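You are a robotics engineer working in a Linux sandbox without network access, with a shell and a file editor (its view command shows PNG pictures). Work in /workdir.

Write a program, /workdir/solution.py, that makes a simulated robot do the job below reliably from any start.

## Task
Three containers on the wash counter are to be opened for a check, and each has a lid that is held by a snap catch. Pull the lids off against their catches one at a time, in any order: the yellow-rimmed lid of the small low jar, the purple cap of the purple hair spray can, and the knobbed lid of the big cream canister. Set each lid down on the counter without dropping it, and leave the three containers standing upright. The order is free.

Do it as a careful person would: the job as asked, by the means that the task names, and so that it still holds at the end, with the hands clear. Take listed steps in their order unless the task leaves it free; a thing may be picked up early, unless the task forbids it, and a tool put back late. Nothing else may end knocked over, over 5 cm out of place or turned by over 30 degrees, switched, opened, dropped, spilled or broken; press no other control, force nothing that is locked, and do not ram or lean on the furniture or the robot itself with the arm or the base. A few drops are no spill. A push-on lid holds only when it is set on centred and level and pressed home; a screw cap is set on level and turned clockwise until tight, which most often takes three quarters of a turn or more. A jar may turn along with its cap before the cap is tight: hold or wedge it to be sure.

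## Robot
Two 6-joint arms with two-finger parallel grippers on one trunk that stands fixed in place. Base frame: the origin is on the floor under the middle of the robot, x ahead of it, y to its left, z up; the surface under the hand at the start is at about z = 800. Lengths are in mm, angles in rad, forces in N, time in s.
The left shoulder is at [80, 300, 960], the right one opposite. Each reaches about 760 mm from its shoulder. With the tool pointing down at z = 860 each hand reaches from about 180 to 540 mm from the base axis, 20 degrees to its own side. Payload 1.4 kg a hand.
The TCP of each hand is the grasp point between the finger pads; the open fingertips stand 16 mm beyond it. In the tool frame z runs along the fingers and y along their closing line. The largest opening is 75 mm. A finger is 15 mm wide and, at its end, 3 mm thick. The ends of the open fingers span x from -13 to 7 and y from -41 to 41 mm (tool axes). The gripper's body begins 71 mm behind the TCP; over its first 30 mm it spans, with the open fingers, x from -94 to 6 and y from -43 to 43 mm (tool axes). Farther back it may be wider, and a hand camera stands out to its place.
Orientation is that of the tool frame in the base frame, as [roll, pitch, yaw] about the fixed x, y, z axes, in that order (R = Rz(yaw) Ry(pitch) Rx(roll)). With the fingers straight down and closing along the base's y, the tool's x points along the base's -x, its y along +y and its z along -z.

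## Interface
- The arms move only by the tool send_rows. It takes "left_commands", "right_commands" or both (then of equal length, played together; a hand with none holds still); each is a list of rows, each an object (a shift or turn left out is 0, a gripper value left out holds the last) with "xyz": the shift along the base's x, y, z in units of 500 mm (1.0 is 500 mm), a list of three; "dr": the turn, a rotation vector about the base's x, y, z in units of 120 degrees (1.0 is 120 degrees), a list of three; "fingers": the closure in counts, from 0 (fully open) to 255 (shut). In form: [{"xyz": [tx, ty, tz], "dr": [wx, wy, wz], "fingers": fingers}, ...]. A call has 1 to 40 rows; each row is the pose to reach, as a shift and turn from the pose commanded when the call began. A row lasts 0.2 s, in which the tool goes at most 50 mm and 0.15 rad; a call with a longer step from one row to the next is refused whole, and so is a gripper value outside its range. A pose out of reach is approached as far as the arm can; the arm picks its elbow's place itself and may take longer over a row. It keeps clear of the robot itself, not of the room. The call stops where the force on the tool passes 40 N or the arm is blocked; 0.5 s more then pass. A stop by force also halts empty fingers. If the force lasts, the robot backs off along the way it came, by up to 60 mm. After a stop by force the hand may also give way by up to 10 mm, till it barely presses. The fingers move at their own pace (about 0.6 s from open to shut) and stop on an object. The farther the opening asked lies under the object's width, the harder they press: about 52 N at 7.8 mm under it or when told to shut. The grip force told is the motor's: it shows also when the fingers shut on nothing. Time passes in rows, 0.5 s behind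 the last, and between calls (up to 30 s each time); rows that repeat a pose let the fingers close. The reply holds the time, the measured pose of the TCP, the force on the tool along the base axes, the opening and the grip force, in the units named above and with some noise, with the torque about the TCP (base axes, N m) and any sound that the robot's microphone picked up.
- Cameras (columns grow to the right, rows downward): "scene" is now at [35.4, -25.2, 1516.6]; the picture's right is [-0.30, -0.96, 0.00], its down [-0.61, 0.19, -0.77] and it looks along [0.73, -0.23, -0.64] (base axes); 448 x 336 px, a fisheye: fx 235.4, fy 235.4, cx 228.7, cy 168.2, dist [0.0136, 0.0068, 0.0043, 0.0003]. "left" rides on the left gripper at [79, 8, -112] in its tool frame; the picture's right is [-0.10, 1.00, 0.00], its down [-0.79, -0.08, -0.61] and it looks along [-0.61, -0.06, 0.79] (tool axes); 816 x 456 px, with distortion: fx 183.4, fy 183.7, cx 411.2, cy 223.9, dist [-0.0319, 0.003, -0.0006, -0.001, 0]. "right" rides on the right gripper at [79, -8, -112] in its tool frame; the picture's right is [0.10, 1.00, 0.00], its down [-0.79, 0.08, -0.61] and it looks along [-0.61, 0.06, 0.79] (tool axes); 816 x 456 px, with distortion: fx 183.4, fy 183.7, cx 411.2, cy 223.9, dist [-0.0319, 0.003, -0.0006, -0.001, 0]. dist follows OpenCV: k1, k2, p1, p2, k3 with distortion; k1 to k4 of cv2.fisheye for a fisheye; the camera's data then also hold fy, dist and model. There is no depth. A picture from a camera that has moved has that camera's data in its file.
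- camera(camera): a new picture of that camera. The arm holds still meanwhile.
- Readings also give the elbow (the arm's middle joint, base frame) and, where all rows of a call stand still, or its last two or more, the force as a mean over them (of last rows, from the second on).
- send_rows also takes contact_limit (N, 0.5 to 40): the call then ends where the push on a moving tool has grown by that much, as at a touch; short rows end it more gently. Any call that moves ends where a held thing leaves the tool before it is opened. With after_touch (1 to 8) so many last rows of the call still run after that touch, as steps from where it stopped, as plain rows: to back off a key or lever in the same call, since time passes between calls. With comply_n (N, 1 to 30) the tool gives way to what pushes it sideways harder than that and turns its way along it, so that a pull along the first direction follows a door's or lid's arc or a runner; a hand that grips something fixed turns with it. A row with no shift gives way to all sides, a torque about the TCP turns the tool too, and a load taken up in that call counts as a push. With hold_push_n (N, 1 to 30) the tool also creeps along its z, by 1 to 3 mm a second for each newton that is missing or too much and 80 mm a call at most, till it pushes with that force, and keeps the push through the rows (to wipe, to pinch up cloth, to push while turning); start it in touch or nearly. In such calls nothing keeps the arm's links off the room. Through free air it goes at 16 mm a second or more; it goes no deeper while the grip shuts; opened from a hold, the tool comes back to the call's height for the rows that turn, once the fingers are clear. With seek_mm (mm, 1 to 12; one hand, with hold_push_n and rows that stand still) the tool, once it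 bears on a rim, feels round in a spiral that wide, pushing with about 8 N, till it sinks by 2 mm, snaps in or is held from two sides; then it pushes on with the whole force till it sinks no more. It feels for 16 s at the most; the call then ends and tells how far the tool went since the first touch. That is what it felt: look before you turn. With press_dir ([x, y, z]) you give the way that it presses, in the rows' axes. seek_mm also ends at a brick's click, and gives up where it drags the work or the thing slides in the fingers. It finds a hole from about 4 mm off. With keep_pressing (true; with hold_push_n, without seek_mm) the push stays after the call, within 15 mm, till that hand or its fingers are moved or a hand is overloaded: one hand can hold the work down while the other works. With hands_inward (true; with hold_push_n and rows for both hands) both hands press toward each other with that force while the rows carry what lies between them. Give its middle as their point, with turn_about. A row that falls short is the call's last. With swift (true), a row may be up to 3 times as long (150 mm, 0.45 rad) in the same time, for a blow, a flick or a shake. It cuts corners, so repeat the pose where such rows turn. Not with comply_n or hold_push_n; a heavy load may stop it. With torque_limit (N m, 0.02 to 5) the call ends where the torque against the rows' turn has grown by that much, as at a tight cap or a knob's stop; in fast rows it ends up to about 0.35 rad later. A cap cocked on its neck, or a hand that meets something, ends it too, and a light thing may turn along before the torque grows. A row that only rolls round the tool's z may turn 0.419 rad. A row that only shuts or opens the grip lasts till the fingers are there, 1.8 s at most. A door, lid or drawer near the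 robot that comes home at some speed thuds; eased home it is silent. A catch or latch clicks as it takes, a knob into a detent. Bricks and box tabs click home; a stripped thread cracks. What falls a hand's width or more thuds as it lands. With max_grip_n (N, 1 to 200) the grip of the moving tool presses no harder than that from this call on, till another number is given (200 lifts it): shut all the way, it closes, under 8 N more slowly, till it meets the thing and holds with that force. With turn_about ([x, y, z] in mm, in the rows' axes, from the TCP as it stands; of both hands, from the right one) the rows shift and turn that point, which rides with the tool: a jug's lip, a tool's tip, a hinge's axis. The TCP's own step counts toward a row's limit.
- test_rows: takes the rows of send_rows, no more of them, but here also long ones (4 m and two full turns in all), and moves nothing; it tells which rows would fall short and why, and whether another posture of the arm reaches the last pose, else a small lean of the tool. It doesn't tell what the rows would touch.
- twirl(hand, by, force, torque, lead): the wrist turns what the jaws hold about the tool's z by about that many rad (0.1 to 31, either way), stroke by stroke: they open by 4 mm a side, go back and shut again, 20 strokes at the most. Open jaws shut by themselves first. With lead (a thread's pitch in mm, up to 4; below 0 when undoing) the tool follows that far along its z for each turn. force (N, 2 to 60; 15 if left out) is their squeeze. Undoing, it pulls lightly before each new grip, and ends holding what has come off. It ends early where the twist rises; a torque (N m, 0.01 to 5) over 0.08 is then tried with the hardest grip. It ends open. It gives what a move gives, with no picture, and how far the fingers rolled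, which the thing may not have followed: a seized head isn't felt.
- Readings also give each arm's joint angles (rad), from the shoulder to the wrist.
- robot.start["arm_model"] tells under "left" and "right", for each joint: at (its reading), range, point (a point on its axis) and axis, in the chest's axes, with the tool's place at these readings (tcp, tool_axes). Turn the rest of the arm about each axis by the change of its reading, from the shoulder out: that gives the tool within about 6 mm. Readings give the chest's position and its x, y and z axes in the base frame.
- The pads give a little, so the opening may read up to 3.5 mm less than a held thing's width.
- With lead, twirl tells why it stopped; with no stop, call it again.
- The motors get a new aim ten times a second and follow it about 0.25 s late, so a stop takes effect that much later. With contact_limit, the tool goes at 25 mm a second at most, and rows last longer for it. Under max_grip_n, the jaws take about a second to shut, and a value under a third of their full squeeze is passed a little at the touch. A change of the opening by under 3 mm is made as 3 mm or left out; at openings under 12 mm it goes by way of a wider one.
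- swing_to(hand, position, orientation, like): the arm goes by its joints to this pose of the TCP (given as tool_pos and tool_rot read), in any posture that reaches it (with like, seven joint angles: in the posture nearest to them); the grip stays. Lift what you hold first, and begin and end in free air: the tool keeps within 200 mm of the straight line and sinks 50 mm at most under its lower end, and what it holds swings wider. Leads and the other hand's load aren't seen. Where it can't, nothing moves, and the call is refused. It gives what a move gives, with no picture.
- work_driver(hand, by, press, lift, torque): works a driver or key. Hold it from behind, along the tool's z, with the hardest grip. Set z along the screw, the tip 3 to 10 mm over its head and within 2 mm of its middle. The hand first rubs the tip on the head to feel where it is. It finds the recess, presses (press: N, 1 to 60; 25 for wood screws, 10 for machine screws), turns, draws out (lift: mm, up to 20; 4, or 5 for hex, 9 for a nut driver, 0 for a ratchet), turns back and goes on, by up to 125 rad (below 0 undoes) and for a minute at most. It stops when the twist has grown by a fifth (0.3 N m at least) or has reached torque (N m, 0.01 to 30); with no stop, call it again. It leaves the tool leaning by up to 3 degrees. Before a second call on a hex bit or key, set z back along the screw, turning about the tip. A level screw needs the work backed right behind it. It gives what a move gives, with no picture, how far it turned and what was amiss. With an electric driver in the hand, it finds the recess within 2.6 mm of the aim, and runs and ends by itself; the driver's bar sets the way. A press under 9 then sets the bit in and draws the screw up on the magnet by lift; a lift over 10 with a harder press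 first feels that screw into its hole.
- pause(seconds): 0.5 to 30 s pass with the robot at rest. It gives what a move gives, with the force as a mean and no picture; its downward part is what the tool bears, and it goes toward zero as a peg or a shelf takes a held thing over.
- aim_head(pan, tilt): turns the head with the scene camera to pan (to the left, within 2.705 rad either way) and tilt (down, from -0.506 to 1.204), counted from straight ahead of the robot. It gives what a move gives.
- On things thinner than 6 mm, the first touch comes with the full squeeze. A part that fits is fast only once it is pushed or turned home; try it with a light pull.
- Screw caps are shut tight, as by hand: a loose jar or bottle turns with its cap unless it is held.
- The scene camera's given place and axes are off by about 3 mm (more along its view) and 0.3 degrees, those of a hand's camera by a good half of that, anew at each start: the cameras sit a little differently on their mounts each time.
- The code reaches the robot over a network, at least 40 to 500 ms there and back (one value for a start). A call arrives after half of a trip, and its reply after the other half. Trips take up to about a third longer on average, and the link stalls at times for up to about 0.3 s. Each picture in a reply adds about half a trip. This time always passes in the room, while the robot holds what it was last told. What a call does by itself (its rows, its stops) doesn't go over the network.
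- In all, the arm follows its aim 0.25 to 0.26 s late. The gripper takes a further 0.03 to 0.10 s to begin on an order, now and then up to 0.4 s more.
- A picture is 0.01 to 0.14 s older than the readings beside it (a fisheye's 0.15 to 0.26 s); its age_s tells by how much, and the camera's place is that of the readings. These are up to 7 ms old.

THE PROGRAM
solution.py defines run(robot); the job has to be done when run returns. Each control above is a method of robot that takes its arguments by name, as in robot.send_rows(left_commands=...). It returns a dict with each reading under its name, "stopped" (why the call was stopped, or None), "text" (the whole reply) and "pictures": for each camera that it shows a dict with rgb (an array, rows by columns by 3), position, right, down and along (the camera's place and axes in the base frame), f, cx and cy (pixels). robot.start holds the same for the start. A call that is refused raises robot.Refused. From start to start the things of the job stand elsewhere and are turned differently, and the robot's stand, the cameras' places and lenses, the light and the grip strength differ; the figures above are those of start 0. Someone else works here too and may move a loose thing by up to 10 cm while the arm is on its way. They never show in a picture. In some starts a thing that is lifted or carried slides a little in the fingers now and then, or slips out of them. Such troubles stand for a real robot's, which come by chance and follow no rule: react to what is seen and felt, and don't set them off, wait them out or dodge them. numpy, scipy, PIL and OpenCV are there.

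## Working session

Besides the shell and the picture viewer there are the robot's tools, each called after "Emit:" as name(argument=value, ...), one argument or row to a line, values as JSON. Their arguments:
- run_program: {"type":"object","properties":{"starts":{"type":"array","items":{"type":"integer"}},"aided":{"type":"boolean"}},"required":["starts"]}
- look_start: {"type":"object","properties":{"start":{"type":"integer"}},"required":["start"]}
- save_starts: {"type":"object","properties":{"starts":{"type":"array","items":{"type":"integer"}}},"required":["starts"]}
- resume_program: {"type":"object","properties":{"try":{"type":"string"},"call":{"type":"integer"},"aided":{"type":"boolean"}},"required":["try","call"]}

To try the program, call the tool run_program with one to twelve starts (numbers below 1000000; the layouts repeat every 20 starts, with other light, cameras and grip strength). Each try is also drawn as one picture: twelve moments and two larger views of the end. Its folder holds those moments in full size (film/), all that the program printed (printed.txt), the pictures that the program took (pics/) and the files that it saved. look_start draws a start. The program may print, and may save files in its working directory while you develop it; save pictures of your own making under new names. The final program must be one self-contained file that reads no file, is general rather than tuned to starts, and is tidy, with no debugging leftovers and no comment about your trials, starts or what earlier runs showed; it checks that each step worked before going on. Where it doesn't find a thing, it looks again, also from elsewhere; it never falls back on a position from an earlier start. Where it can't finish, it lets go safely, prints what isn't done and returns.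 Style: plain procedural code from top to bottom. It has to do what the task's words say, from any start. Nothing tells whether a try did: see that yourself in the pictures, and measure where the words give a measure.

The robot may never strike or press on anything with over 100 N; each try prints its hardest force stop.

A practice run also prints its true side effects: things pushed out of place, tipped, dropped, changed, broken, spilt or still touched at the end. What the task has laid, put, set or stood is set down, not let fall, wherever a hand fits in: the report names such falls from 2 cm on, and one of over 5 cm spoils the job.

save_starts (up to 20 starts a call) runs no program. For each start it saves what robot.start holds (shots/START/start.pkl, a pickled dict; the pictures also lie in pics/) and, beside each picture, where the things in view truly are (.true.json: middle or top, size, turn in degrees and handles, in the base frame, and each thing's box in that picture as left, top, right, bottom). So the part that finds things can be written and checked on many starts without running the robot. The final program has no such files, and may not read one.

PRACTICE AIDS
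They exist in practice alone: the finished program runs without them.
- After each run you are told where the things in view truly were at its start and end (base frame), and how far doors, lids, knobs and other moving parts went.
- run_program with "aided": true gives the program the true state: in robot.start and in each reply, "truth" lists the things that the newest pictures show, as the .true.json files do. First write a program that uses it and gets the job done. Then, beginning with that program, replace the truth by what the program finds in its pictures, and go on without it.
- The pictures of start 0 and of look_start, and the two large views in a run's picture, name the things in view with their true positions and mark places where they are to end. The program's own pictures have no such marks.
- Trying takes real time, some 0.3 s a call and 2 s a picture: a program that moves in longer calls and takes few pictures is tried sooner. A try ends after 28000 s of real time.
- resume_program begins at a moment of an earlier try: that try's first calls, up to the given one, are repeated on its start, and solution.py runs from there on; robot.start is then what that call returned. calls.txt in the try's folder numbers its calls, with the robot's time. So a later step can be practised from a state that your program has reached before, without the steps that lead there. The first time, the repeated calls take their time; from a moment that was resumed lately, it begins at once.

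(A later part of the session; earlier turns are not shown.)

```bash
cd /workdir; cat p2.py
```

```text
def fit_outline(picture, shape, expected, doubt):
    """Fits a lid's outline to a hand camera's picture, starting from an expected pose.

    Returns the change of the pose (shift x, y, z, lean about x, y), its covariance and the share of the
    outline that was found. `doubt` is the covariance of the expected pose.
    """
    rgb = balanced(picture, expected[:2, 3], 90)
    colour = tint(rgb, shape['colour'])
    whiten = np.linalg.inv(np.linalg.cholesky(doubt))
    points, normals = outline(picture, shape, expected)
    spokes = points @ expected[:3, :3].T
    random = np.random.default_rng(0)
    centre, spread = np.zeros(5), 2 * doubt
    for count, width in ((3000, 5), (800, 4), (800, 3), (800, 3)):
        trials = random.multivariate_normal(centre, spread, count)
        swung = np.cross(np.c_[trials[:, 3:], np.zeros(count)][:, None], spokes)
        pixels = project(picture, expected[:3, 3] + trials[:, None, :3] + spokes + swung)
        score = (sample(colour, pixels - width * normals) - sample(colour, pixels + width * normals)).mean(1)
        best = trials[np.argsort(0.004 * ((trials @ whiten.T) ** 2).sum(1) - score)[:15]]
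        centre, spread = best.mean(0), np.cov(best.T) + doubt / 60

    def misses(change):
        return ((project(picture, apply(changed(expected, change), points)) - found) * normals).sum(1)[valid]

    def costs(change):
        scaled = misses(change) / (0.3 * reach)
        return np.r_[0.5 * np.sign(scaled) * np.sqrt(np.log1p(scaled ** 2)), whiten @ change]

    for reach in (7, 4, 3, 2, 2):
        pose = changed(expected, centre)
        points, normals = outline(picture, shape, pose)
        found, valid = edges(rgb, colour, project(picture, apply(pose, points)), normals, reach)
        fit = least_squares(costs, centre, x_scale=np.sqrt(np.diag(doubt)))
        centre = fit.x
    DBG['fit'] = (project(picture, apply(changed(expected, centre), points)), found, valid, normals)
    return centre, np.linalg.inv(fit.jac.T @ fit.jac), (np.abs(misses(centre)) < 1).sum() / len(points)


def changed(pose, change):
    result = spin([change[3], change[4], 0]) @ pose
    result[:3, 3] = pose[:3, 3] + change[:3]
    return result


def look(robot, hand, name, expected, doubt=(4, 4, 2, 0.015, 0.015)):
    """Finds a lid with a hand's camera, corrects the arm's joint errors by it and returns its pose, or None."""
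    arm, picture = arms[hand], dict(robot.camera(camera=hand)['pictures'][hand])
    correction = tool(hand) @ np.linalg.inv(tool_at(hand, arm['q'] - arm['error']))
    picture['position'] = apply(correction, picture['position'])
    for axis in ('right', 'down', 'along'):
        picture[axis] = correction[:3, :3] @ picture[axis]

    def seen_with(error):
        pose = tool(hand) @ np.linalg.inv(tool_at(hand, arm['q'] + error)) @ expected
        lean = np.cross(expected[:3, 2], pose[:3, 2])
        return np.r_[pose[:3, 3] - expected[:3, 3], lean[:2]]

    effect = np.array([seen_with(error) / 1e-4 for error in 1e-4 * np.eye(6)]).T
    arm_doubt = arm['doubt'] + np.diag(JOINT_DOUBT / 5) ** 2
    total = effect @ arm_doubt @ effect.T + np.diag(doubt) ** 2
    change, left_over, share = fit_outline(picture, SHAPES[name], expected, total)
    surprise = np.sqrt(change @ np.linalg.solve(total, change))
    trace('look', hand, name, change[:3], np.degrees(change[3:]), f'share {share:.2f} surprise {surprise:.1f}', picture=picture)
    if share < 0.35 or surprise > 5.5:
        return None
    gain = arm_doubt @ effect.T @ np.linalg.inv(total)
    in_hand = np.linalg.inv(tool(hand)) @ changed(expected, change)
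    for key in ('q', 'aim', 'error'):
        arm[key] = arm[key] + gain @ change
    arm['doubt'] = arm_doubt - gain @ (total - left_over) @ gain.T
    return tool(hand) @ in_hand


def search(picture, shape, height):
    """Looks for a lid at a given height in the head camera's picture. Returns its x, y and a score."""
    rgb = balanced(picture, (520, 0), 250)
    colour = tint(rgb, shape['colour'])
    grid = plane(np.arange(180, 800, 2.0), np.arange(-560, 560, 2.0), height)
    patches = cv2.dilate((sample(colour, project(picture, grid)) > 0.45).astype(np.uint8), np.ones((3, 3)))
    best = None, 0
    for column, row, width, length, area in cv2.connectedComponentsWithStats(patches)[2][1:]:
        if not 30 < area < 4000:
            continue
        cells = grid[row:row + length, column:column + width].reshape(-1, 3)
        points, normals = outline(picture, shape, shift(*cells.mean(0)))
        pixels = project(picture, cells[:, None] + points)
        contrast = sample(colour, pixels - 1.5 * normals) - sample(colour, pixels + 1.5 * normals)
        if shape['colour'] == 'brown':   # the knob is ringed by its light lid
            contrast -= np.clip(0.8 - sample(rgb[..., 1], pixels + 3 * normals), 0, 1)
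        score = contrast.mean(1) - (0 if 'label' in shape else contrast.std(1))
        DBG.setdefault('search', []).append((round(float(score.max()), 2), cells[score.argmax(), :2]))
        if score.max() > best[1]:
            best = cells[score > 0.95 * score.max(), :2].mean(0), score.max()
    return best


def map_counter(picture):
    """For a grid of spots, the distance to the nearest thing that isn't bare counter."""
    grid = plane(np.arange(150, 800, 5.0), np.arange(-600, 600, 5.0), COUNTER)
    rgb = cv2.GaussianBlur(sample(balanced(picture, (520, 0), 250), project(picture, grid)), (0, 0), 1)
    r, g, b = np.moveaxis(np.log(rgb + 0.02), -1, 0)
    steep = np.hypot(*np.gradient(g))
    bare = (np.abs(g + 0.1) < 0.6) & (np.abs((r + b) / 2 - g) < 0.065) & (b - r < 0.16) & (steep < 0.06)
    room = 5 * cv2.distanceTransform(np.pad(bare, 1).astype(np.uint8), cv2.DIST_L2, 5)[1:-1, 1:-1]
    edge = grid[np.argmax(bare[:, 70:170].mean(1) > 0.5), 0, 0]
    counter.update(spots=grid[..., :2].reshape(-1, 2), room=room.ravel(), edge=edge)
    DBG['map'] = rgb, bare


def survey(robot):
    """Updates the places of the closed containers from the head camera. Returns the picture and those seen."""
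    picture = robot.camera(camera='scene')['pictures']['scene']
    seen = []
    for name, shape in SHAPES.items():
        if name not in laid:
            place, score = search(picture, shape, COUNTER + shape['height'])
            trace('survey', name, place, round(float(score), 2))
            if score > 0.35:
                seen.append(name)
                if name not in places or np.linalg.norm(place - places[name]) > 6:
                    places[name] = place
    return picture, seen


# ------------------------------------------------------------------ motion

def read(reply):
    for hand in SIDE:
        pose = shift(*reply[hand + '_tool_pos'])
        pose[:3, :3] = Rotation.from_euler('xyz', reply[hand + '_tool_rot']).as_matrix()
        q = inverse(hand, pose)
        arm = arms.setdefault(hand, dict(aim=q, error=np.zeros(6), doubt=np.diag(JOINT_DOUBT ** 2), load=None))
        arm.update(q=q + arm['error'], gap=reply[hand + '_finger_gap'])
    return reply


def tool_at(hand, q):
    return forward(hand, q)[-1]


def tool(hand):
    return tool_at(hand, arms[hand]['q'])


def within_range(hand, q):
    error = arms[hand]['error']
    return np.clip(q - error, JOINT_MIN + 0.01, JOINT_MAX - 0.01) + error


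def play(robot, paths, opening=None, **options):
    """Sends each hand's joint angles as rows of tool poses and returns what the robot said."""
    text = ''
    for first in range(0, len(next(iter(paths.values()))), 40):
        commands, ends = {}, {}
        for hand, path in paths.items():
            error, rows = arms[hand]['error'], commands.setdefault(hand + '_commands', [])
            start = tool_at(hand, arms[hand]['aim'] - error)
            for q in path[first:first + 40]:
                ends[hand] = within_range(hand, q)
                step, rotation = difference(start, tool_at(hand, ends[hand] - error))
                rows.append({'xyz': (step / 500).tolist(), 'dr': (rotation / np.radians(120)).tolist()})
                if opening is not None:
                    rows[-1]['fingers'] = int(round(255 * (1 - opening / 75)))
        reply = read(robot.send_rows(**commands, **options))
        text += reply['text']
        for hand in paths:
            arms[hand]['aim'] = arms[hand]['q'] if reply['stopped'] else ends[hand]
        if reply['stopped']:
            raise Setback(reply['stopped'])
    return text


def rows_along(hand, q_at, step):
    """Samples q_at(0..1), easing in and out, so that the tool goes no farther than `step` in a row."""
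    count = 1
    while True:
        path = [q_at(share) for share in (1 - np.cos(np.linspace(0, np.pi, count + 1))) / 2]
        moves = [difference(tool_at(hand, a), tool_at(hand, b)) for a, b in zip(path, path[1:])]
        worst = max(max(np.linalg.norm(shifted), 330 * np.linalg.norm(turned)) for shifted, turned in moves) / step
        if worst <= 1:
            return path[1:]
        if count > 400:
            raise Setback('the arm cannot follow that path')
        count = max(count + 1, int(count * worst))


def joint_rows(hand, start, end, step):
    return rows_along(hand, lambda share: start + share * (end - start), step)


def steer(robot, hand, aim, step=15):
    path = joint_rows(hand, arms[hand]['aim'], aim, step)
    return play(robot, {hand: path + path[-1:]})


def slide(robot, hand, goal, step=18, **options):
    """Moves the tool along a straight line, leading each joint by what its friction will hold back."""
    arm, start = arms[hand], tool(hand)
    shifted, turned = difference(start, goal)
    lead = arm['aim'] - arm['q']
    needed = inverse(hand, goal) - arm['q']
    new_lead = np.where(np.abs(needed) > 0.004, JOINT_FRICTION * np.sign(needed), np.clip(lead, -0.01, 0.01))

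    def q_at(share):
        pose = spin(share * turned) @ start
        pose[:3, 3] = start[:3, 3] + share * shifted
        return inverse(hand, pose) + lead + min(1, 3 * share) * (new_lead - lead)

    path = rows_along(hand, q_at, step)
    return play(robot, {hand: path + path[-1:]}, **options)


def settle(robot, hand, goal, within=1.0):
    """Corrects the command until the tool rests at the goal despite friction. Returns the distance left."""
    arm, wanted = arms[hand], inverse(hand, goal)
    for _ in range(7):
        shifted, turned = difference(tool(hand), goal)
        if np.linalg.norm(shifted) < within and np.linalg.norm(turned) < 0.02:
            break
        missing, lead = wanted - arm['q'], arm['aim'] - arm['q']
        reverses = (missing * lead < 0) & (np.abs(missing) > 0.002)
        lead = np.where(reverses, 0.3 * JOINT_FRICTION * np.sign(missing), lead)
        steer(robot, hand, wanted + np.clip(lead, -0.025, 0.025))
    return np.linalg.norm(tool(hand)[:3, 3] - goal[:3, 3])


def lead_for(hand, force, point):
    """How far the command has to lead the soft joints for the tool to exert a force at a point."""
    q, local = arms[hand]['q'], apply(np.linalg.inv(tool(hand)), point)
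    jacobian = np.array([(apply(tool_at(hand, q + d), local) - point) / 1e-4 for d in 1e-4 * np.eye(6)])
    return jacobian @ force / JOINT_STIFFNESS


def grip(robot, hand, opening, **options):
    play(robot, {hand: [arms[hand]['aim']] * 4}, opening, **options)
    return arms[hand]['gap']


# ---------------------------------------------------------------- planning

def tool_spheres(hand):
    spheres, load = hand_spheres(hand, arms[hand]['gap']), arms[hand]['load']
    if load is None:
        return spheres
    name, pose = load
    radius, depth = SHAPES[name]['radius'], SHAPES[name]['depth']
    angles = np.linspace(0, 2 * np.pi, 16, endpoint=False)
    rim = apply(pose, [((radius - 5) * np.cos(a), (radius - 5) * np.sin(a), 5 - depth) for a in angles])
    return np.vstack([spheres, np.c_[rim, np.full(len(rim), 5)]])


def body_of(hand):
    return arm_spheres(hand, arms[hand]['q'], tool_spheres(hand))


def obstacles(ignore=None):
    """Upright cylinders (x, y, radius, top): the robot's trunk, the containers and the lids laid down."""
    things = [(0, 0, 120, 1600)]
    for name, place in places.items():
        if name != ignore:
            things += [(*place, SHAPES[name]['radius'], COUNTER + SHAPES[name]['top']),
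                       (*place, 12, COUNTER + SHAPES[name]['height'] + 8)]
    for name, place in laid.items():
        if place is not None:
            things.append((*place, SHAPES[name]['radius'], COUNTER + SHAPES[name]['depth'] + 12))
    return things


def clearance(spheres, ignore=None):
    """The least distance to the things on the counter and to the basin, which stands behind them."""
    back = max([place[0] for place in places.values()], default=300) + 90
    basin = np.maximum(back - spheres[:, 0], spheres[:, 2] - COUNTER - 125) - spheres[:, 3]
    return min([basin.min()] + [gap_to_cylinder(spheres, *thing) for thing in obstacles(ignore)])


def height_of(spheres):
    return (spheres[:, 2] - spheres[:, 3]).min() - COUNTER


def route(hand, goal, margin=35):
    """Way points in joint space that keep clear of everything, as far as the start and the goal do."""
    spheres, other, start = tool_spheres(hand), body_of(OTHER[hand]), arms[hand]['q']

    def room_at(q):
        body = arm_spheres(hand, q, spheres)
        return np.array([clearance(body), height_of(body), gap_between(body, other)])

    ends = [(q, room_at(q) - 3) for q in (start, goal)]

    def is_clear(a, b):
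        for q in np.linspace(a, b, int(np.abs(b - a).max() / 0.03) + 2):
            needed = np.min([room + 60 * np.abs(q - end).max() for end, room in ends], axis=0)
            if np.any(room_at(q) < np.minimum(needed, margin)):
                return False
        return True

    if is_clear(start, goal):
        return [goal]
    random = np.random.default_rng(0)
    trees = [[[start]], [[goal]]]
    for attempt in range(1500):
        via = start + random.random() * (goal - start) + random.normal(0, 0.15 + attempt / 1000, 6)
        via = np.clip(via, JOINT_MIN + 0.1, JOINT_MAX - 0.1)
        if room_at(via).min() < margin:
            continue
        links = []
        for tree in trees:
            nearest = min(tree, key=lambda path: np.linalg.norm(path[-1] - via))
            link = next((path for path in (tree[0], nearest) if is_clear(path[-1], via)), None)
            if link:
                links.append(link)
                tree.append(link + [via])
        if len(links) == 2:
            return links[0][1:] + [via] + links[1][::-1]
    raise Setback('no free way for the ' + hand + ' arm')


def travel(robot, hand, goal, step=42):
    stops = [arms[hand]['aim']] + route(hand, inverse(hand, goal))
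    path = [q for a, b in zip(stops, stops[1:]) for q in joint_rows(hand, a, b, step)]
    play(robot, {hand: path + path[-1:]})
    if np.abs(arms[hand]['aim'] - arms[hand]['q']).max() > 0.1:
        arms[hand]['aim'] = arms[hand]['q']
        raise Setback('the ' + hand + ' arm did not arrive')


def park(robot, hand):
    travel(robot, hand, grasp((290, 390 * SIDE[hand], 1010), 20 * SIDE[hand], 35, (0, 0)))


def upright(name):
    return shift(*places[name], COUNTER + SHAPES[name]['height'])


def stations(hold, heading, steps):
    """The tool poses, in a thing's frame, by which a hand closes in: so far back and so far up from its hold."""
    way = turn('z', np.radians(heading))[:3, 0]
    return [shift(*(up * UP - back * way)) @ hold for back, up in steps] + [hold]


def assess(hand, name, poses, gap):
    """The arm's spheres at the last pose and its least clearance over all poses, or None if one is out of reach."""
    postures = []
    for pose in poses:
        postures.append(inverse(hand, pose, 0.12))
        if postures[-1] is None:
            return None
    wide = hand_spheres(hand, 75)
    room = min(clearance(arm_spheres(hand, q, wide), name) for q in postures)
    strain = np.abs(postures[-1][4:]).sum()
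    return dict(hand=hand, room=room, strain=strain, body=arm_spheres(hand, postures[-1], hand_spheres(hand, gap)))


def best_of(options, name):
    options = [option for option in options if option[0] > 0]
    if not options:
        raise Setback('the ' + name + ' is out of reach')
    return max(options, key=lambda option: option[0])[1:]


def plan_canister():
    thing, options = upright('canister'), []
    for hand in SIDE:
        for tilt in (35, 45, 55):
            for heading in range(-90, 91, 10):
                way = stations(grasp((0, 0, 0), heading, tilt, (-3, 5)), heading, [(60, 55), (25, 18)])
                poses = [thing @ way[0], shift(0, 0, 60) @ thing @ way[-1], thing @ way[-1]]
                pull = assess(hand, 'canister', poses, 20)
                if pull and pull['room'] > 15:
                    score = 50 + min(pull['room'], 50) - 15 * pull['strain'] - abs(tilt - 45) / 2 - 10 * (hand == 'left')
                    options.append((score, hand, way))
    return best_of(options, 'canister')


def plan_can():
    thing, holds, pulls = upright('can'), [], []
    for hand in SIDE:
        for heading in range(-130, 131, 5):
            way = stations(grasp((0, 0, -66), heading, 78, (-1, 9)), heading, [(80, 35), (35, 6)])
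            hold = assess(hand, 'can', [thing @ way[0], thing @ way[1], thing @ way[2]], 48)
            if hold and hold['room'] > 15:
                holds.append(dict(hold, way=way, heading=heading))
            for tilt in (25, 40, 53):
                way = stations(grasp((0, 0, 0), heading, tilt, (-1, 7)), heading, [(55, 50), (28, 20)])
                poses = [thing @ way[0], shift(0, 0, 30) @ thing @ way[-1], thing @ way[-1]]
                pull = assess(hand, 'can', poses, 62)
                if pull and pull['room'] > 15:
                    pulls.append(dict(pull, way=way, heading=heading, tilt=tilt))
    options = []
    for hold in holds:
        for pull in pulls:
            if hold['hand'] != pull['hand'] and (pull['heading'] - hold['heading']) * SIDE[hold['hand']] >= 60:
                apart = gap_between(hold['body'], pull['body'])
                if apart > 7:
                    room = min(hold['room'], pull['room'], 50)
                    options.append((2 * min(apart, 20) + room / 2 - hold['strain'] - pull['strain'], hold, pull, apart))
    hold, pull, apart = best_of(options, 'can')
    trace('plan can', hold['hand'], hold['heading'], 'pull', pull['heading'], pull['tilt'], f"apart {apart:.0f} room {hold['room']:.0f} {pull['room']:.0f}")
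    return hold, pull


def tipped(thing, heading, angle):
    """The jar's pose when it is tipped over the edge of its foot towards a heading."""
    edge = turn('z', np.radians(heading)) @ shift(SHAPES['jar']['body_width'] / 2, 0, -SHAPES['jar']['height'])
    return thing @ edge @ turn('y', np.radians(angle)) @ np.linalg.inv(edge)


def room_at_spot(spot):
    return counter['room'][np.argmin(np.linalg.norm(counter['spots'] - spot, axis=1))]


def plan_jar():
    thing, options = upright('jar'), []
    for aside in ((0, 0), (-30, 0), (-60, 0), (-60, 40), (-60, -40), (-100, 0), (-100, 60), (-100, -60)):
        if places['jar'][0] + aside[0] < counter['edge'] + 65:
            continue
        for hand in SIDE:
            for heading in range(-90, 91, 10):
                leaning = tipped(shift(*aside, 3) @ thing, heading, JAR_TIP)
                way = stations(grasp((0, 0, -38), heading, 88, (-1, 11)), heading, [(85, -8), (42, 0)])
                back_home = shift(-aside[0], -aside[1], 0) @ leaning
                poses = [back_home @ way[0], back_home @ way[-1], leaning @ way[0], leaning @ way[-1]]
                hold = assess(hand, 'jar', poses, 75)
                if not hold or hold['room'] < 15:
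                    continue
                hold.update(way=way, heading=heading, aside=aside)
                for offset in (75, 90, 105):
                    for tilt in (18, 25, 32):
                        across = heading + offset * SIDE[hand]
                        way = stations(grasp((0, 0, 0), across, tilt, (0, 10)), across, [(60, 50), (28, 8)])
                        poses = [thing @ way[0], thing @ way[-1], leaning @ shift(0, 0, 50) @ way[-1], leaning @ way[-1]]
                        pull = assess(OTHER[hand], 'jar', poses, 72)
                        if pull and pull['room'] > 12:
                            apart = gap_between(hold['body'], pull['body'])
                            room = min(hold['room'], pull['room'], 45)
                            if apart > 6:
                                score = 20 + 2 * apart + room - 2 * (hold['strain'] + pull['strain']) - np.hypot(*aside) / 6
                                options.append((score, hold, dict(pull, way=way, heading=across, tilt=tilt), apart))
    hold, pull, apart = best_of(options, 'jar')
    trace('plan jar', hold['hand'], hold['heading'], hold['aside'], 'pull', pull['heading'], pull['tilt'], f"apart {apart:.0f} room {hold['room']:.0f} {pull['room']:.0f}")
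    return hold, pull


JAR_TIP = 35
DBG = {}


def trace(*words, picture=None):
    pass
```

```bash
cd /workdir; cat p3.py; cat crop.py; cat mont.py; cat last.sh; cat pt.py; cat col.py
```

```text
# --------------------------------------------------------------- the steps

def close_in(robot, hand, name, thing, way, within=1.5, **doubt):
    """Brings an open hand to its hold on a thing, looking at each station. Returns the thing's pose."""
    travel(robot, hand, thing @ way[0])
    for station in way[1:]:
        thing = look(robot, hand, name, thing, **doubt)
        if thing is None:
            raise Setback('the ' + hand + ' camera does not find the lid of the ' + name)
        slide(robot, hand, thing @ station)
        left = settle(robot, hand, thing @ station, within)
        trace('settled', hand, round(left, 1))
    return thing


def take(robot, hand, width, **options):
    gap = grip(robot, hand, 0, **options)
    trace('take', hand, gap, picture='take')
    if not width - 4.5 < gap < width + 2:
        raise Setback(f'the {hand} fingers closed to {gap:.0f} mm instead of {width} mm')


def pull_off(robot, name, lid, puller, holder=None):
    """Pulls at a lid harder and harder until its catch lets go, while the other hand pulls the container back."""
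    centre, axis = lid[:3, 3], lid[:3, 2]
    held = np.linalg.inv(tool(puller)) @ lid
    rest = {hand: arms[hand]['aim'] for hand in (puller, holder) if hand}
    lead = {hand: lead_for(hand, axis if hand == puller else -axis, centre) for hand in rest}
    for force in np.arange(2, 27, 2):
        said = play(robot, {hand: [rest[hand] + (force - less) * lead[hand] for less in (1.3, 0.7, 0, 0)] for hand in rest})
        rise = ((tool(puller) @ held)[:3, 3] - centre) @ axis
        trace('pull', force, 'rise', round(rise, 1), picture='pull')
        if 'pop' in said or rise > 25:
            break
    arms[puller]['load'] = name, held
    if holder:
        steer(robot, holder, rest[holder])
    laid[name] = None


def let_go(robot, hand, back, up, opening=75):
    """Eases off, opens the fingers and draws the hand away along its heading."""
    arm = arms[hand]
    steer(robot, hand, arm['q'] + np.clip(arm['aim'] - arm['q'], -JOINT_FRICTION, JOINT_FRICTION))
    grip(robot, hand, opening, max_grip_n=200)
    arm['load'] = None
    pose = tool(hand)
    heading = np.cross(pose[:3, 1], UP)
    slide(robot, hand, shift(*(up * UP - back * heading / np.linalg.norm(heading))) @ pose)
    grip(robot, hand, 75)


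def plan_spot(hand):
    """The tool pose that lays the carried lid on a bare spot, well away from the closed containers."""
    name, held = arms[hand]['load']
    shape, spots = SHAPES[name], counter['spots']
    free = (counter['room'] > shape['radius'] + 18) & (spots[:, 0] < counter['edge'] + 235 - shape['radius'])
    for x, y, radius, _ in obstacles():
        free &= np.hypot(spots[:, 0] - x, spots[:, 1] - y) > radius + shape['radius'] + 30
    cost = np.linalg.norm(spots - places[name], axis=1) / 2 - 3 * np.minimum(counter['room'] - shape['radius'], 45)
    for other in set(places) - set(laid):
        cost -= np.minimum(np.linalg.norm(spots - places[other], axis=1), 240) * (other != 'canister')
    spheres, beside = tool_spheres(hand), body_of(OTHER[hand])
    pointing = np.arctan2(*np.cross(np.linalg.inv(held)[:3, 1], UP)[1::-1])
    for spot in spots[free][np.argsort(cost[free])][::3]:
        azimuth = np.arctan2(spot[1] - 300 * SIDE[hand], spot[0] - 60)
        for swing in (0, 0.5, -0.5):
            lid = shift(*spot, COUNTER + shape['depth']) @ turn('z', azimuth + swing - pointing)
            pose = lid @ np.linalg.inv(held)
            postures = [inverse(hand, shift(0, 0, up) @ pose, 0.12) for up in (0, 50)]
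            if all(q is not None for q in postures):
                body = arm_spheres(hand, postures[0], spheres)
                if min(clearance(body), gap_between(body, beside)) > 28:
                    return spot, pose
    raise Setback('no free spot for the lid of the ' + name)


def touch_down(robot, hand, pose):
    """Lowers what the hand holds until the counter stops it; `pose` is where that is expected."""
    slide(robot, hand, shift(0, 0, 12) @ pose, step=14)
    for down in range(-4, 36, 4):
        before = tool(hand)[2, 3]
        steer(robot, hand, inverse(hand, shift(0, 0, -down) @ pose) + (arms[hand]['aim'] - arms[hand]['q'] if down == -4 else 0) * 0, step=6)
        held_back = tool(hand)[2, 3] - (pose[2, 3] - down)
        trace('down', down, 'sank', round(before - tool(hand)[2, 3], 1), 'held back', round(held_back, 1), picture='down')
        if held_back > 12:
            return
    raise Setback('no counter under the ' + hand + ' hand')


def lay_down(robot, hand):
    name = arms[hand]['load'][0]
    spot, pose = plan_spot(hand)
    trace('spot', spot)
    travel(robot, hand, shift(0, 0, 45) @ pose, step=30)
    touch_down(robot, hand, pose)
    laid[name] = spot
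    let_go(robot, hand, 25, 60)
    park(robot, hand)


def open_canister(robot):
    hand, way = plan_canister()
    lid = close_in(robot, hand, 'canister', upright('canister'), way)
    take(robot, hand, SHAPES['canister']['lid_width'])
    pull_off(robot, 'canister', lid, hand)
    slide(robot, hand, shift(0, 0, 55) @ lid @ way[-1])
    lay_down(robot, hand)


def open_can(robot):
    hold, pull = plan_can()
    holder, puller = hold['hand'], pull['hand']
    can = close_in(robot, holder, 'can', upright('can'), hold['way'])
    take(robot, holder, SHAPES['can']['body_width'])
    steer(robot, holder, arms[holder]['aim'] + lead_for(holder, -4 * UP, can[:3, 3]))
    grip(robot, puller, 66)
    cap = close_in(robot, puller, 'can', can, pull['way'])
    take(robot, puller, SHAPES['can']['lid_width'])
    pull_off(robot, 'can', cap, puller, holder)
    let_go(robot, holder, 70, 20)
    park(robot, holder)
    lay_down(robot, puller)


def open_jar(robot):
    hold, pull = plan_jar()
    holder, puller, heading = hold['hand'], pull['hand'], hold['heading']
    home = close_in(robot, puller, 'jar', upright('jar'), pull['way'], within=1)
    take(robot, puller, SHAPES['jar']['lid_width'])
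    held = np.linalg.inv(tool(puller)) @ home
    slide(robot, puller, shift(0, 0, 10) @ home @ np.linalg.inv(held))
    slide(robot, puller, shift(*hold['aside'], 10) @ home @ np.linalg.inv(held))
    leaning = tipped(shift(*hold['aside'], 3) @ upright('jar'), heading, JAR_TIP)
    slide(robot, puller, shift(0, 0, 8) @ leaning @ np.linalg.inv(held))
    settle(robot, puller, leaning @ np.linalg.inv(held), 2)
    trace('tipped', leaning[:3, 3], picture='tipped')
    jar = close_in(robot, holder, 'jar', tool(puller) @ held, hold['way'], doubt=(4, 4, 4, 0.03, 0.03))
    take(robot, holder, SHAPES['jar']['body_width'])
    in_holder = np.linalg.inv(tool(holder)) @ jar
    steer(robot, holder, arms[holder]['aim'] + lead_for(holder, -3 * UP, jar[:3, 3]))
    pull_off(robot, 'jar', tool(puller) @ held, puller, holder)
    trace('popped', picture='popped')
    lay_down(robot, puller)
    slide(robot, holder, shift(0, 0, 12) @ tool(holder))
    leaning = tipped(upright('jar'), heading, JAR_TIP)
    slide(robot, holder, shift(0, 0, 12) @ leaning @ np.linalg.inv(in_holder))
    slide(robot, holder, leaning @ np.linalg.inv(in_holder))
    trace('home', picture='home')
    grip(robot, holder, 0, max_grip_n=4)
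    trace('loose', picture='loose')
    start = tool(holder)
    pinch = (0, 0, -38)
    for angle in (25, 15, 5, 0):
        slide(robot, holder, shift(*(apply(tipped(upright('jar'), heading, angle), pinch) - apply(leaning, pinch))) @ start)
        trace('right', angle, picture='right')
    let_go(robot, holder, 55, 45)
    park(robot, holder)


def run(robot):
    read(robot.start)
    robot.aim_head(pan=0, tilt=0.85)
    survey(robot)
    for hand in SIDE:
        slide(robot, hand, shift(-20, 0, 100) @ tool(hand), step=40)
        park(robot, hand)
    picture, seen = survey(robot)
    map_counter(picture)
    for step in ORDER:
        step(robot)


ORDER = [open_jar, open_can, open_canister]
import sys,pickle,numpy as np,cv2
def pics(run):
    return [(i,kw['camera'],r['pictures'][kw['camera']],r.get('truth')) for i,(n,kw,r) in enumerate(pickle.load(open(run+'/log.pkl','rb'))) if n=='camera']
def grid(ims,cols):
    h=max(i.shape[0] for i in ims);w=max(i.shape[1] for i in ims)
    G=np.zeros((h*((len(ims)+cols-1)//cols),w*cols,3),np.uint8)
    for k,i in enumerate(ims): G[k//cols*h:k//cols*h+i.shape[0],k%cols*w:k%cols*w+i.shape[1]]=i
    return G
def out(ims,cols,name='a.png'): cv2.imwrite('/workdir/'+name,grid(ims,cols)[...,::-1])
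import sys,cv2,numpy as np
# mont.py out cols scale files...
out,cols,sc=sys.argv[1],int(sys.argv[2]),float(sys.argv[3])
ims=[]
for f in sys.argv[4:]:
    a=cv2.imread(f);a=(255*(a/255.)**0.7).astype(np.uint8)
    a=cv2.resize(a,None,fx=sc,fy=sc,interpolation=cv2.INTER_CUBIC if sc>1 else cv2.INTER_AREA)
    cv2.putText(a,'/'.join(f.split('/')[-3::2]),(4,14),0,.5,(0,255,0),1);ims.append(a)
H=max(a.shape[0] for a in ims);W=max(a.shape[1] for a in ims)
ims=[cv2.copyMakeBorder(a,0,H-a.shape[0],0,W-a.shape[1],0) for a in ims]
while len(ims)%cols: ims.append(ims[0]*0)
cv2.imwrite(out,np.vstack([np.hstack(ims[i:i+cols]) for i in range(0,len(ims),cols)]))
ls -d /workdir/runs/*/ | tail -1
import prog,dev,time,sys,pickle,glob
from prog import *
from col import layouts
prog.trace=lambda *a,**k: print(*a,end=' | ')
for s,L in enumerate(layouts()):
    places.update(jar=L['jar'],can=L['can'],canister=L['tin']);counter['edge']=L['jar'][0]-138;print(s,end=' ')
    t=time.time()
    try: r=getattr(prog,sys.argv[1])()
    except Setback as e: print('FAIL',e,end=' ')
    print(round(time.time()-t,1))
from geo import *
import json,functools
def line(a,b,st=5): 
    a,b=np.array(a,float),np.array(b,float);return np.linspace(a,b,int(np.linalg.norm(b-a)/st)+2)
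@functools.cache
def hand_pts(h,gap):
    fing=[]
    for z in np.linspace(16,-70,16):
        x0=np.interp(-z,[-16,35,49,55],[-8,-48,-70,-94]);t=np.interp(-z,[-16,60],[3,24])
        for y in (gap/2,gap/2+t):
            fing+= [line((x0,s*y,z),(7,s*y,z),6) for s in (1,-1)]
    fing=np.vstack(fing)
    rail=np.array([(x,y,z) for x in np.linspace(-94,6,13) for y in np.linspace(-46,46,12) for z in (-71,-88)])
    a=np.linspace(0,2*np.pi,20,endpoint=False)
    mot=np.array([(-44+30*np.cos(t),30*np.sin(t),z) for t in a for z in np.linspace(-95,-200,11)])
    cy=8*SIDE[h]
    stalk=line((-15,0,-122),(84,cy,-118),6);stalk=np.vstack([stalk+d for d in((0,5,5),(0,-5,5),(0,5,-5),(0,-5,-5))])
    g=np.array([(x,y,z) for x in(-11,0,11) for y in(-11,0,11) for z in(-11,0,11)])
    cube=g@ry(-.66).T+[85,cy,-120]
    return fing,np.vstack([rail,mot,stalk,cube])
def arm_spheres(h,q):
    p,R,sh,el,j4,w,B=FK(h,q,True)
    pts=[line(sh,el,40),line(el,j4,30),line(j4,w,30),line(w-B[:,0]*45,w-B[:,0]*85,20)]
    rad=np.concatenate([np.full(len(a),r) for a,r in zip(pts,(45,42,38,38))])
    return np.vstack(pts),rad
def cyl_dist(P,c):
    x,y,r,z0,z1=c
    a=np.hypot(P[:,0]-x,P[:,1]-y)-r;b=np.maximum(P[:,2]-z1,z0-P[:,2])
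    return np.hypot(np.maximum(a,0),np.maximum(b,0))+np.minimum(np.maximum(a,b),0)
def layouts():
    out=[]
    for s in range(20):
        T=json.load(open(f'/workdir/shots/{s}/pics/000_scene.true.json'))['things']
        for c in('left','right'): T+=json.load(open(f'/workdir/shots/{s}/pics/000_{c}.true.json'))['things']
        g=lambda n:np.array([t for t in T if t['name']==n][0]['centre'][:2])
        out.append(dict(jar=g('body butter jar'),can=g('hair spray can'),tin=g('canister')+[-3,2]))
    return out
def grasp_R(head,tilt,flip):
    return rz(head)@ry(-tilt)@DOWN@(rz(np.pi) if flip else np.eye(3))
```

```bash
cd /workdir; cat p1.py p2.py p3.py > prog.py; python3 -c "import prog"; cat vt_draw.py
```

```text
import numpy as np,cv2
def draw(pic,dbg):
    px,found,valid,n=dbg
    c=(px.max(0)+px.min(0))/2;h=max((px.max(0)-px.min(0)).max()/2+25,60);z=300/(2*h)
    M=np.array([[-z,0,150+z*c[0]],[0,-z,150+z*c[1]]])
    im=np.clip(cv2.warpAffine(pic['rgb'],M,(300,300),flags=cv2.INTER_CUBIC)*1.4,0,255).astype(np.uint8)
    for p,f,v in zip(px,found,valid):
        cv2.circle(im,tuple(np.int32((M@[*p,1])*16)),12,(0,255,0) if v else (0,120,255),-1,cv2.LINE_AA,4)
        if v: cv2.line(im,tuple(np.int32((M@[*p,1])*16)),tuple(np.int32((M@[*(p+3*(f-p)),1])*16)),(255,0,0),1,cv2.LINE_AA,4)
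    return im
```

Emit:
run_program(
  starts=[4],
  aided=true,
)

```text
start 4: the program ran to its end; ended at 228 s after 163 calls; force stops 0; side effects: none; picture: runs/013_start4/film.png
truly, at the start (base frame, mm): body butter jar middle [400.0, -100.0, 825.0], turned -90.0 degrees; hair spray can middle [425.0, 20.0, 877.0], turned -71.0 degrees; canister middle [507.0, -242.0, 869.0], turned -91.0 degrees; lid middle [504.0, -240.0, 945.0], turned -91.0 degrees; lid middle [400.0, -100.0, 848.0], turned -90.0 degrees; top left vanity drawer middle [500.0, 360.0, 678.0], slid to 0.0 (shut 0.0, open 465.0); lid middle [425.0, 20.0, 944.0], turned -71.0 degrees; hairbrush middle [626.0, 513.0, 820.0], turned -42.0 degrees; second left vanity drawer middle [500.0, 360.0, 547.0], slid to 0.0 (shut 0.0, open 465.0); top right vanity drawer middle [500.0, -554.0, 678.0], slid to 0.0 (shut 0.0, open 465.0); towel middle [647.0, -115.0, 841.0], its own corners [[541.0, 67.0, 806.0], [534.0, -292.0, 814.0], [756.0, -295.0, 834.0], [756.0, 70.0, 832.0]], 45% lying open
truly, at the end (base frame, mm): body butter jar middle [401.0, -102.0, 825.0], turned -89.0 degrees; hair spray can middle [422.0, 18.0, 877.0], turned -71.0 degrees; canister middle [511.0, -241.0, 869.0], turned -91.0 degrees; lid middle [412.0, -353.0, 822.0], turned -107.0 degrees; lid middle [350.0, -212.0, 805.0], turned -99.0 degrees; lid middle [333.0, 77.0, 821.0], turned -116.0 degrees; top left vanity drawer middle [500.0, 360.0, 678.0], slid to 0.0 (shut 0.0, open 465.0); hairbrush middle [626.0, 513.0, 820.0], turned -42.0 degrees; top right vanity drawer middle [500.0, -554.0, 678.0], slid to 0.0 (shut 0.0, open 465.0)
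truly, parts that move: top left vanity drawer slides from 0 (shut) to 465 (open) mm: 0 at the start, 0 to 0 on the way, 0 at the end; second left vanity drawer slides from 0 (shut) to 465 (open) mm: 0 at the start, 0 to 0 on the way, 0 at the end; top right vanity drawer slides from 0 (shut) to 465 (open) mm: 0 at the start, 0 to 0 on the way, 0 at the end; pop-up plug slides from 0 (shut) to 11 (open) mm: -0 at the start, -0 to -0 on the way, -0 at the end; second right vanity drawer slides from 0 (shut) to 465 (open) mm: 0 at the start, 0 to 0 on the way, 0 at the end
```

```bash
cd /workdir; cat runs/013_start4/trace.txt; ls runs/013_start4 runs/013_start4/film
```

```text
[2] survey jar [401.5 -98. ] 0.63 
[2] survey can [423.  21.] 0.52 
[2] survey canister [ 507. -239.] 0.73 
[7] survey jar [401.5 -98. ] 0.64 
[7] survey can [423.  21.] 0.52 
[7] survey canister [ 507. -239.] 0.72 
[7] plan jar left -40 (-60, 40) pull 50 25 apart 13 room 35 30 
[9] look right jar [ 0.2 -2.5 -7.9] [-0.9  2.1] share 0.99 surprise 1.3 
[11] settled right 0.7 
[12] look right jar [3.4 0.4 0.6] [ 0.3 -0.3] share 0.96 surprise 0.6 
[17] settled right 1.0 
[19] take right 70.6  ~ jar [398, -99, 825] 0° rim [398, -99, 848] 0°
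[24] tipped [367.  -79.4 860.7]  ~ jar [352, -76, 839] 34° rim [363, -85, 859] 34°
[26] look left jar [  1.6   2.4 -21.3] [1.9 3. ] share 0.36 surprise 1.9 
[28] settled left 1.2 
[29] look left jar [0.1 0.  1.7] [2.2 3.6] share 0.42 surprise 2.2 
[31] settled left 1.5 
[33] take left 61.0  ~ jar [351, -77, 839] 35° rim [362, -86, 858] 35°
   # 35 50.3 send_rows ['heard: pop']
[36] pull 2 rise -1.7  ~ jar [348, -75, 836] 34° rim [360, -84, 857] 35°
[38] popped  ~ jar [348, -75, 836] 34° rim [360, -84, 857] 35°
[38] spot [ 360. -210.] 
[42] down -4 sank 3.4 held back 3.2  ~ jar [348, -75, 836] 34° rim [351, -213, 815] 1°
[44] down 0 sank 3.2 held back 4.0  ~ jar [348, -75, 836] 34° rim [352, -213, 812] 1°
[46] down 4 sank 0.1 held back 7.9  ~ jar [348, -75, 836] 34° rim [352, -213, 812] 1°
[48] down 8 sank 0.1 held back 11.8  ~ jar [348, -75, 836] 34° rim [352, -213, 812] 1°
[50] down 12 sank 0.2 held back 15.6  ~ jar [348, -75, 836] 34° rim [352, -213, 812] 1°
[59] home  ~ jar [408, -111, 835] 29° rim [350, -212, 805] 0°
[61] loose  ~ jar [409, -111, 835] 29° rim [350, -212, 805] 0°
[63] right 25  ~ jar [404, -105, 830] 13° rim [350, -212, 805] 0°
[65] right 15  ~ jar [401, -102, 828] 7° rim [350, -212, 805] 0°
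[67] right 5  ~ jar [401, -102, 826] 4° rim [350, -212, 805] 0°
[69] right 0  ~ jar [401, -101, 826] 3° rim [350, -212, 805] 0°
[74] plan can left -80 pull 100 40 apart 20 room 76 67 
[76] look left can [ 9.8 -7.5 -3.1] [0.7 1. ] share 0.64 surprise 2.1 
[77] settled left 0.9 
[78] look left can [2.6 1.8 0.6] [-0.1  0.2] share 0.78 surprise 0.6 
[79] settled left 1.2 
[81] take left 47.0  ~ can [421, 19, 877] 0° cap [421, 19, 944] 0°
[85] look right can [-7.7  0.2  4.3] [-0. -0.] share 0.51 surprise 1.6 
[88] settled right 0.9 
[89] look right can [1.3 0.7 0.5] [-0.5  0.1] share 0.56 surprise 0.6 
[93] settled right 1.2 
[95] take right 46.5  ~ can [422, 18, 877] 0° cap [422, 18, 944] 0°
[97] pull 2 rise 0.3  ~ can [422, 18, 877] 0° cap [422, 18, 944] 0°
[99] pull 4 rise 0.5  ~ can [422, 18, 877] 0° cap [422, 18, 944] 0°
[101] pull 6 rise 0.9  ~ can [422, 17, 877] 0° cap [422, 17, 944] 0°
   # 102 140.5 send_rows ['heard: pop']
[103] pull 8 rise 26.5  ~ can [422, 17, 877] 0° cap [427, 27, 970] 5°
[109] spot [340.  75.] 
[113] down -4 sank 2.2 held back 3.6  ~ can [422, 18, 877] 0° cap [331, 75, 830] 2°
[115] down 0 sank 3.5 held back 4.2  ~ can [422, 18, 877] 0° cap [332, 76, 826] 2°
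[117] down 4 sank 3.8 held back 4.4  ~ can [422, 18, 877] 0° cap [332, 76, 822] 2°
[119] down 8 sank -0.0 held back 8.4  ~ can [422, 18, 877] 0° cap [333, 77, 823] 3°
[121] down 12 sank 0.3 held back 12.1  ~ can [422, 18, 877] 0° cap [333, 78, 823] 3°
[128] look right canister [ 3.2  1.  -4.9] [-0.7  0.7] share 0.86 surprise 1.6 
[133] settled right 0.1 
[134] look right canister [6.6 1.4 0.3] [-0.9 -0. ] share 0.85 surprise 1.6 
[135] settled right 1.4 
[137] take right 19.9  ~ tin [507, -242, 869] 2° knob [505, -241, 944] 2°
[139] pull 2 rise 0.5  ~ tin [507, -241, 869] 2° knob [505, -241, 945] 2°
   # 140 199.8 send_rows ['heard: pop']
[141] pull 4 rise 7.0  ~ tin [513, -240, 870] 2° knob [512, -238, 950] 3°
[142] spot [ 415. -350.] 
[146] down -4 sank 3.2 held back -1.0  ~ tin [511, -241, 869] 2° knob [398, -350, 831] 1°
[148] down 0 sank 3.4 held back -0.4  ~ tin [511, -241, 869] 2° knob [399, -350, 828] 1°
[150] down 4 sank 4.1 held back -0.5  ~ tin [511, -241, 869] 2° knob [400, -350, 823] 1°
[152] down 8 sank 1.4 held back 2.1  ~ tin [511, -241, 869] 2° knob [400, -350, 822] 0°
[154] down 12 sank 0.5 held back 5.6  ~ tin [511, -241, 869] 2° knob [404, -351, 822] 0°
[156] down 16 sank 0.1 held back 9.5  ~ tin [511, -241, 869] 2° knob [407, -352, 822] 0°
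[158] down 20 sank 0.2 held back 13.3  ~ tin [511, -241, 869] 2° knob [412, -352, 822] 0°
runs/013_start4:
calls.txt
film
film.png
fit_009.png
fit_012.png
fit_026.png
fit_029.png
fit_076.png
fit_078.png
fit_085.png
fit_089.png
fit_128.png
fit_134.png
log.pkl
pics
printed.txt
solution.py
trace.txt

runs/013_start4/film:
00_0s.png
01_26s.png
02_50s.png
03_72s.png
04_87s.png
05_123s.png
06_141s.png
07_170s.png
08_198s.png
09_213s.png
10_217s.png
11_228s.png
```

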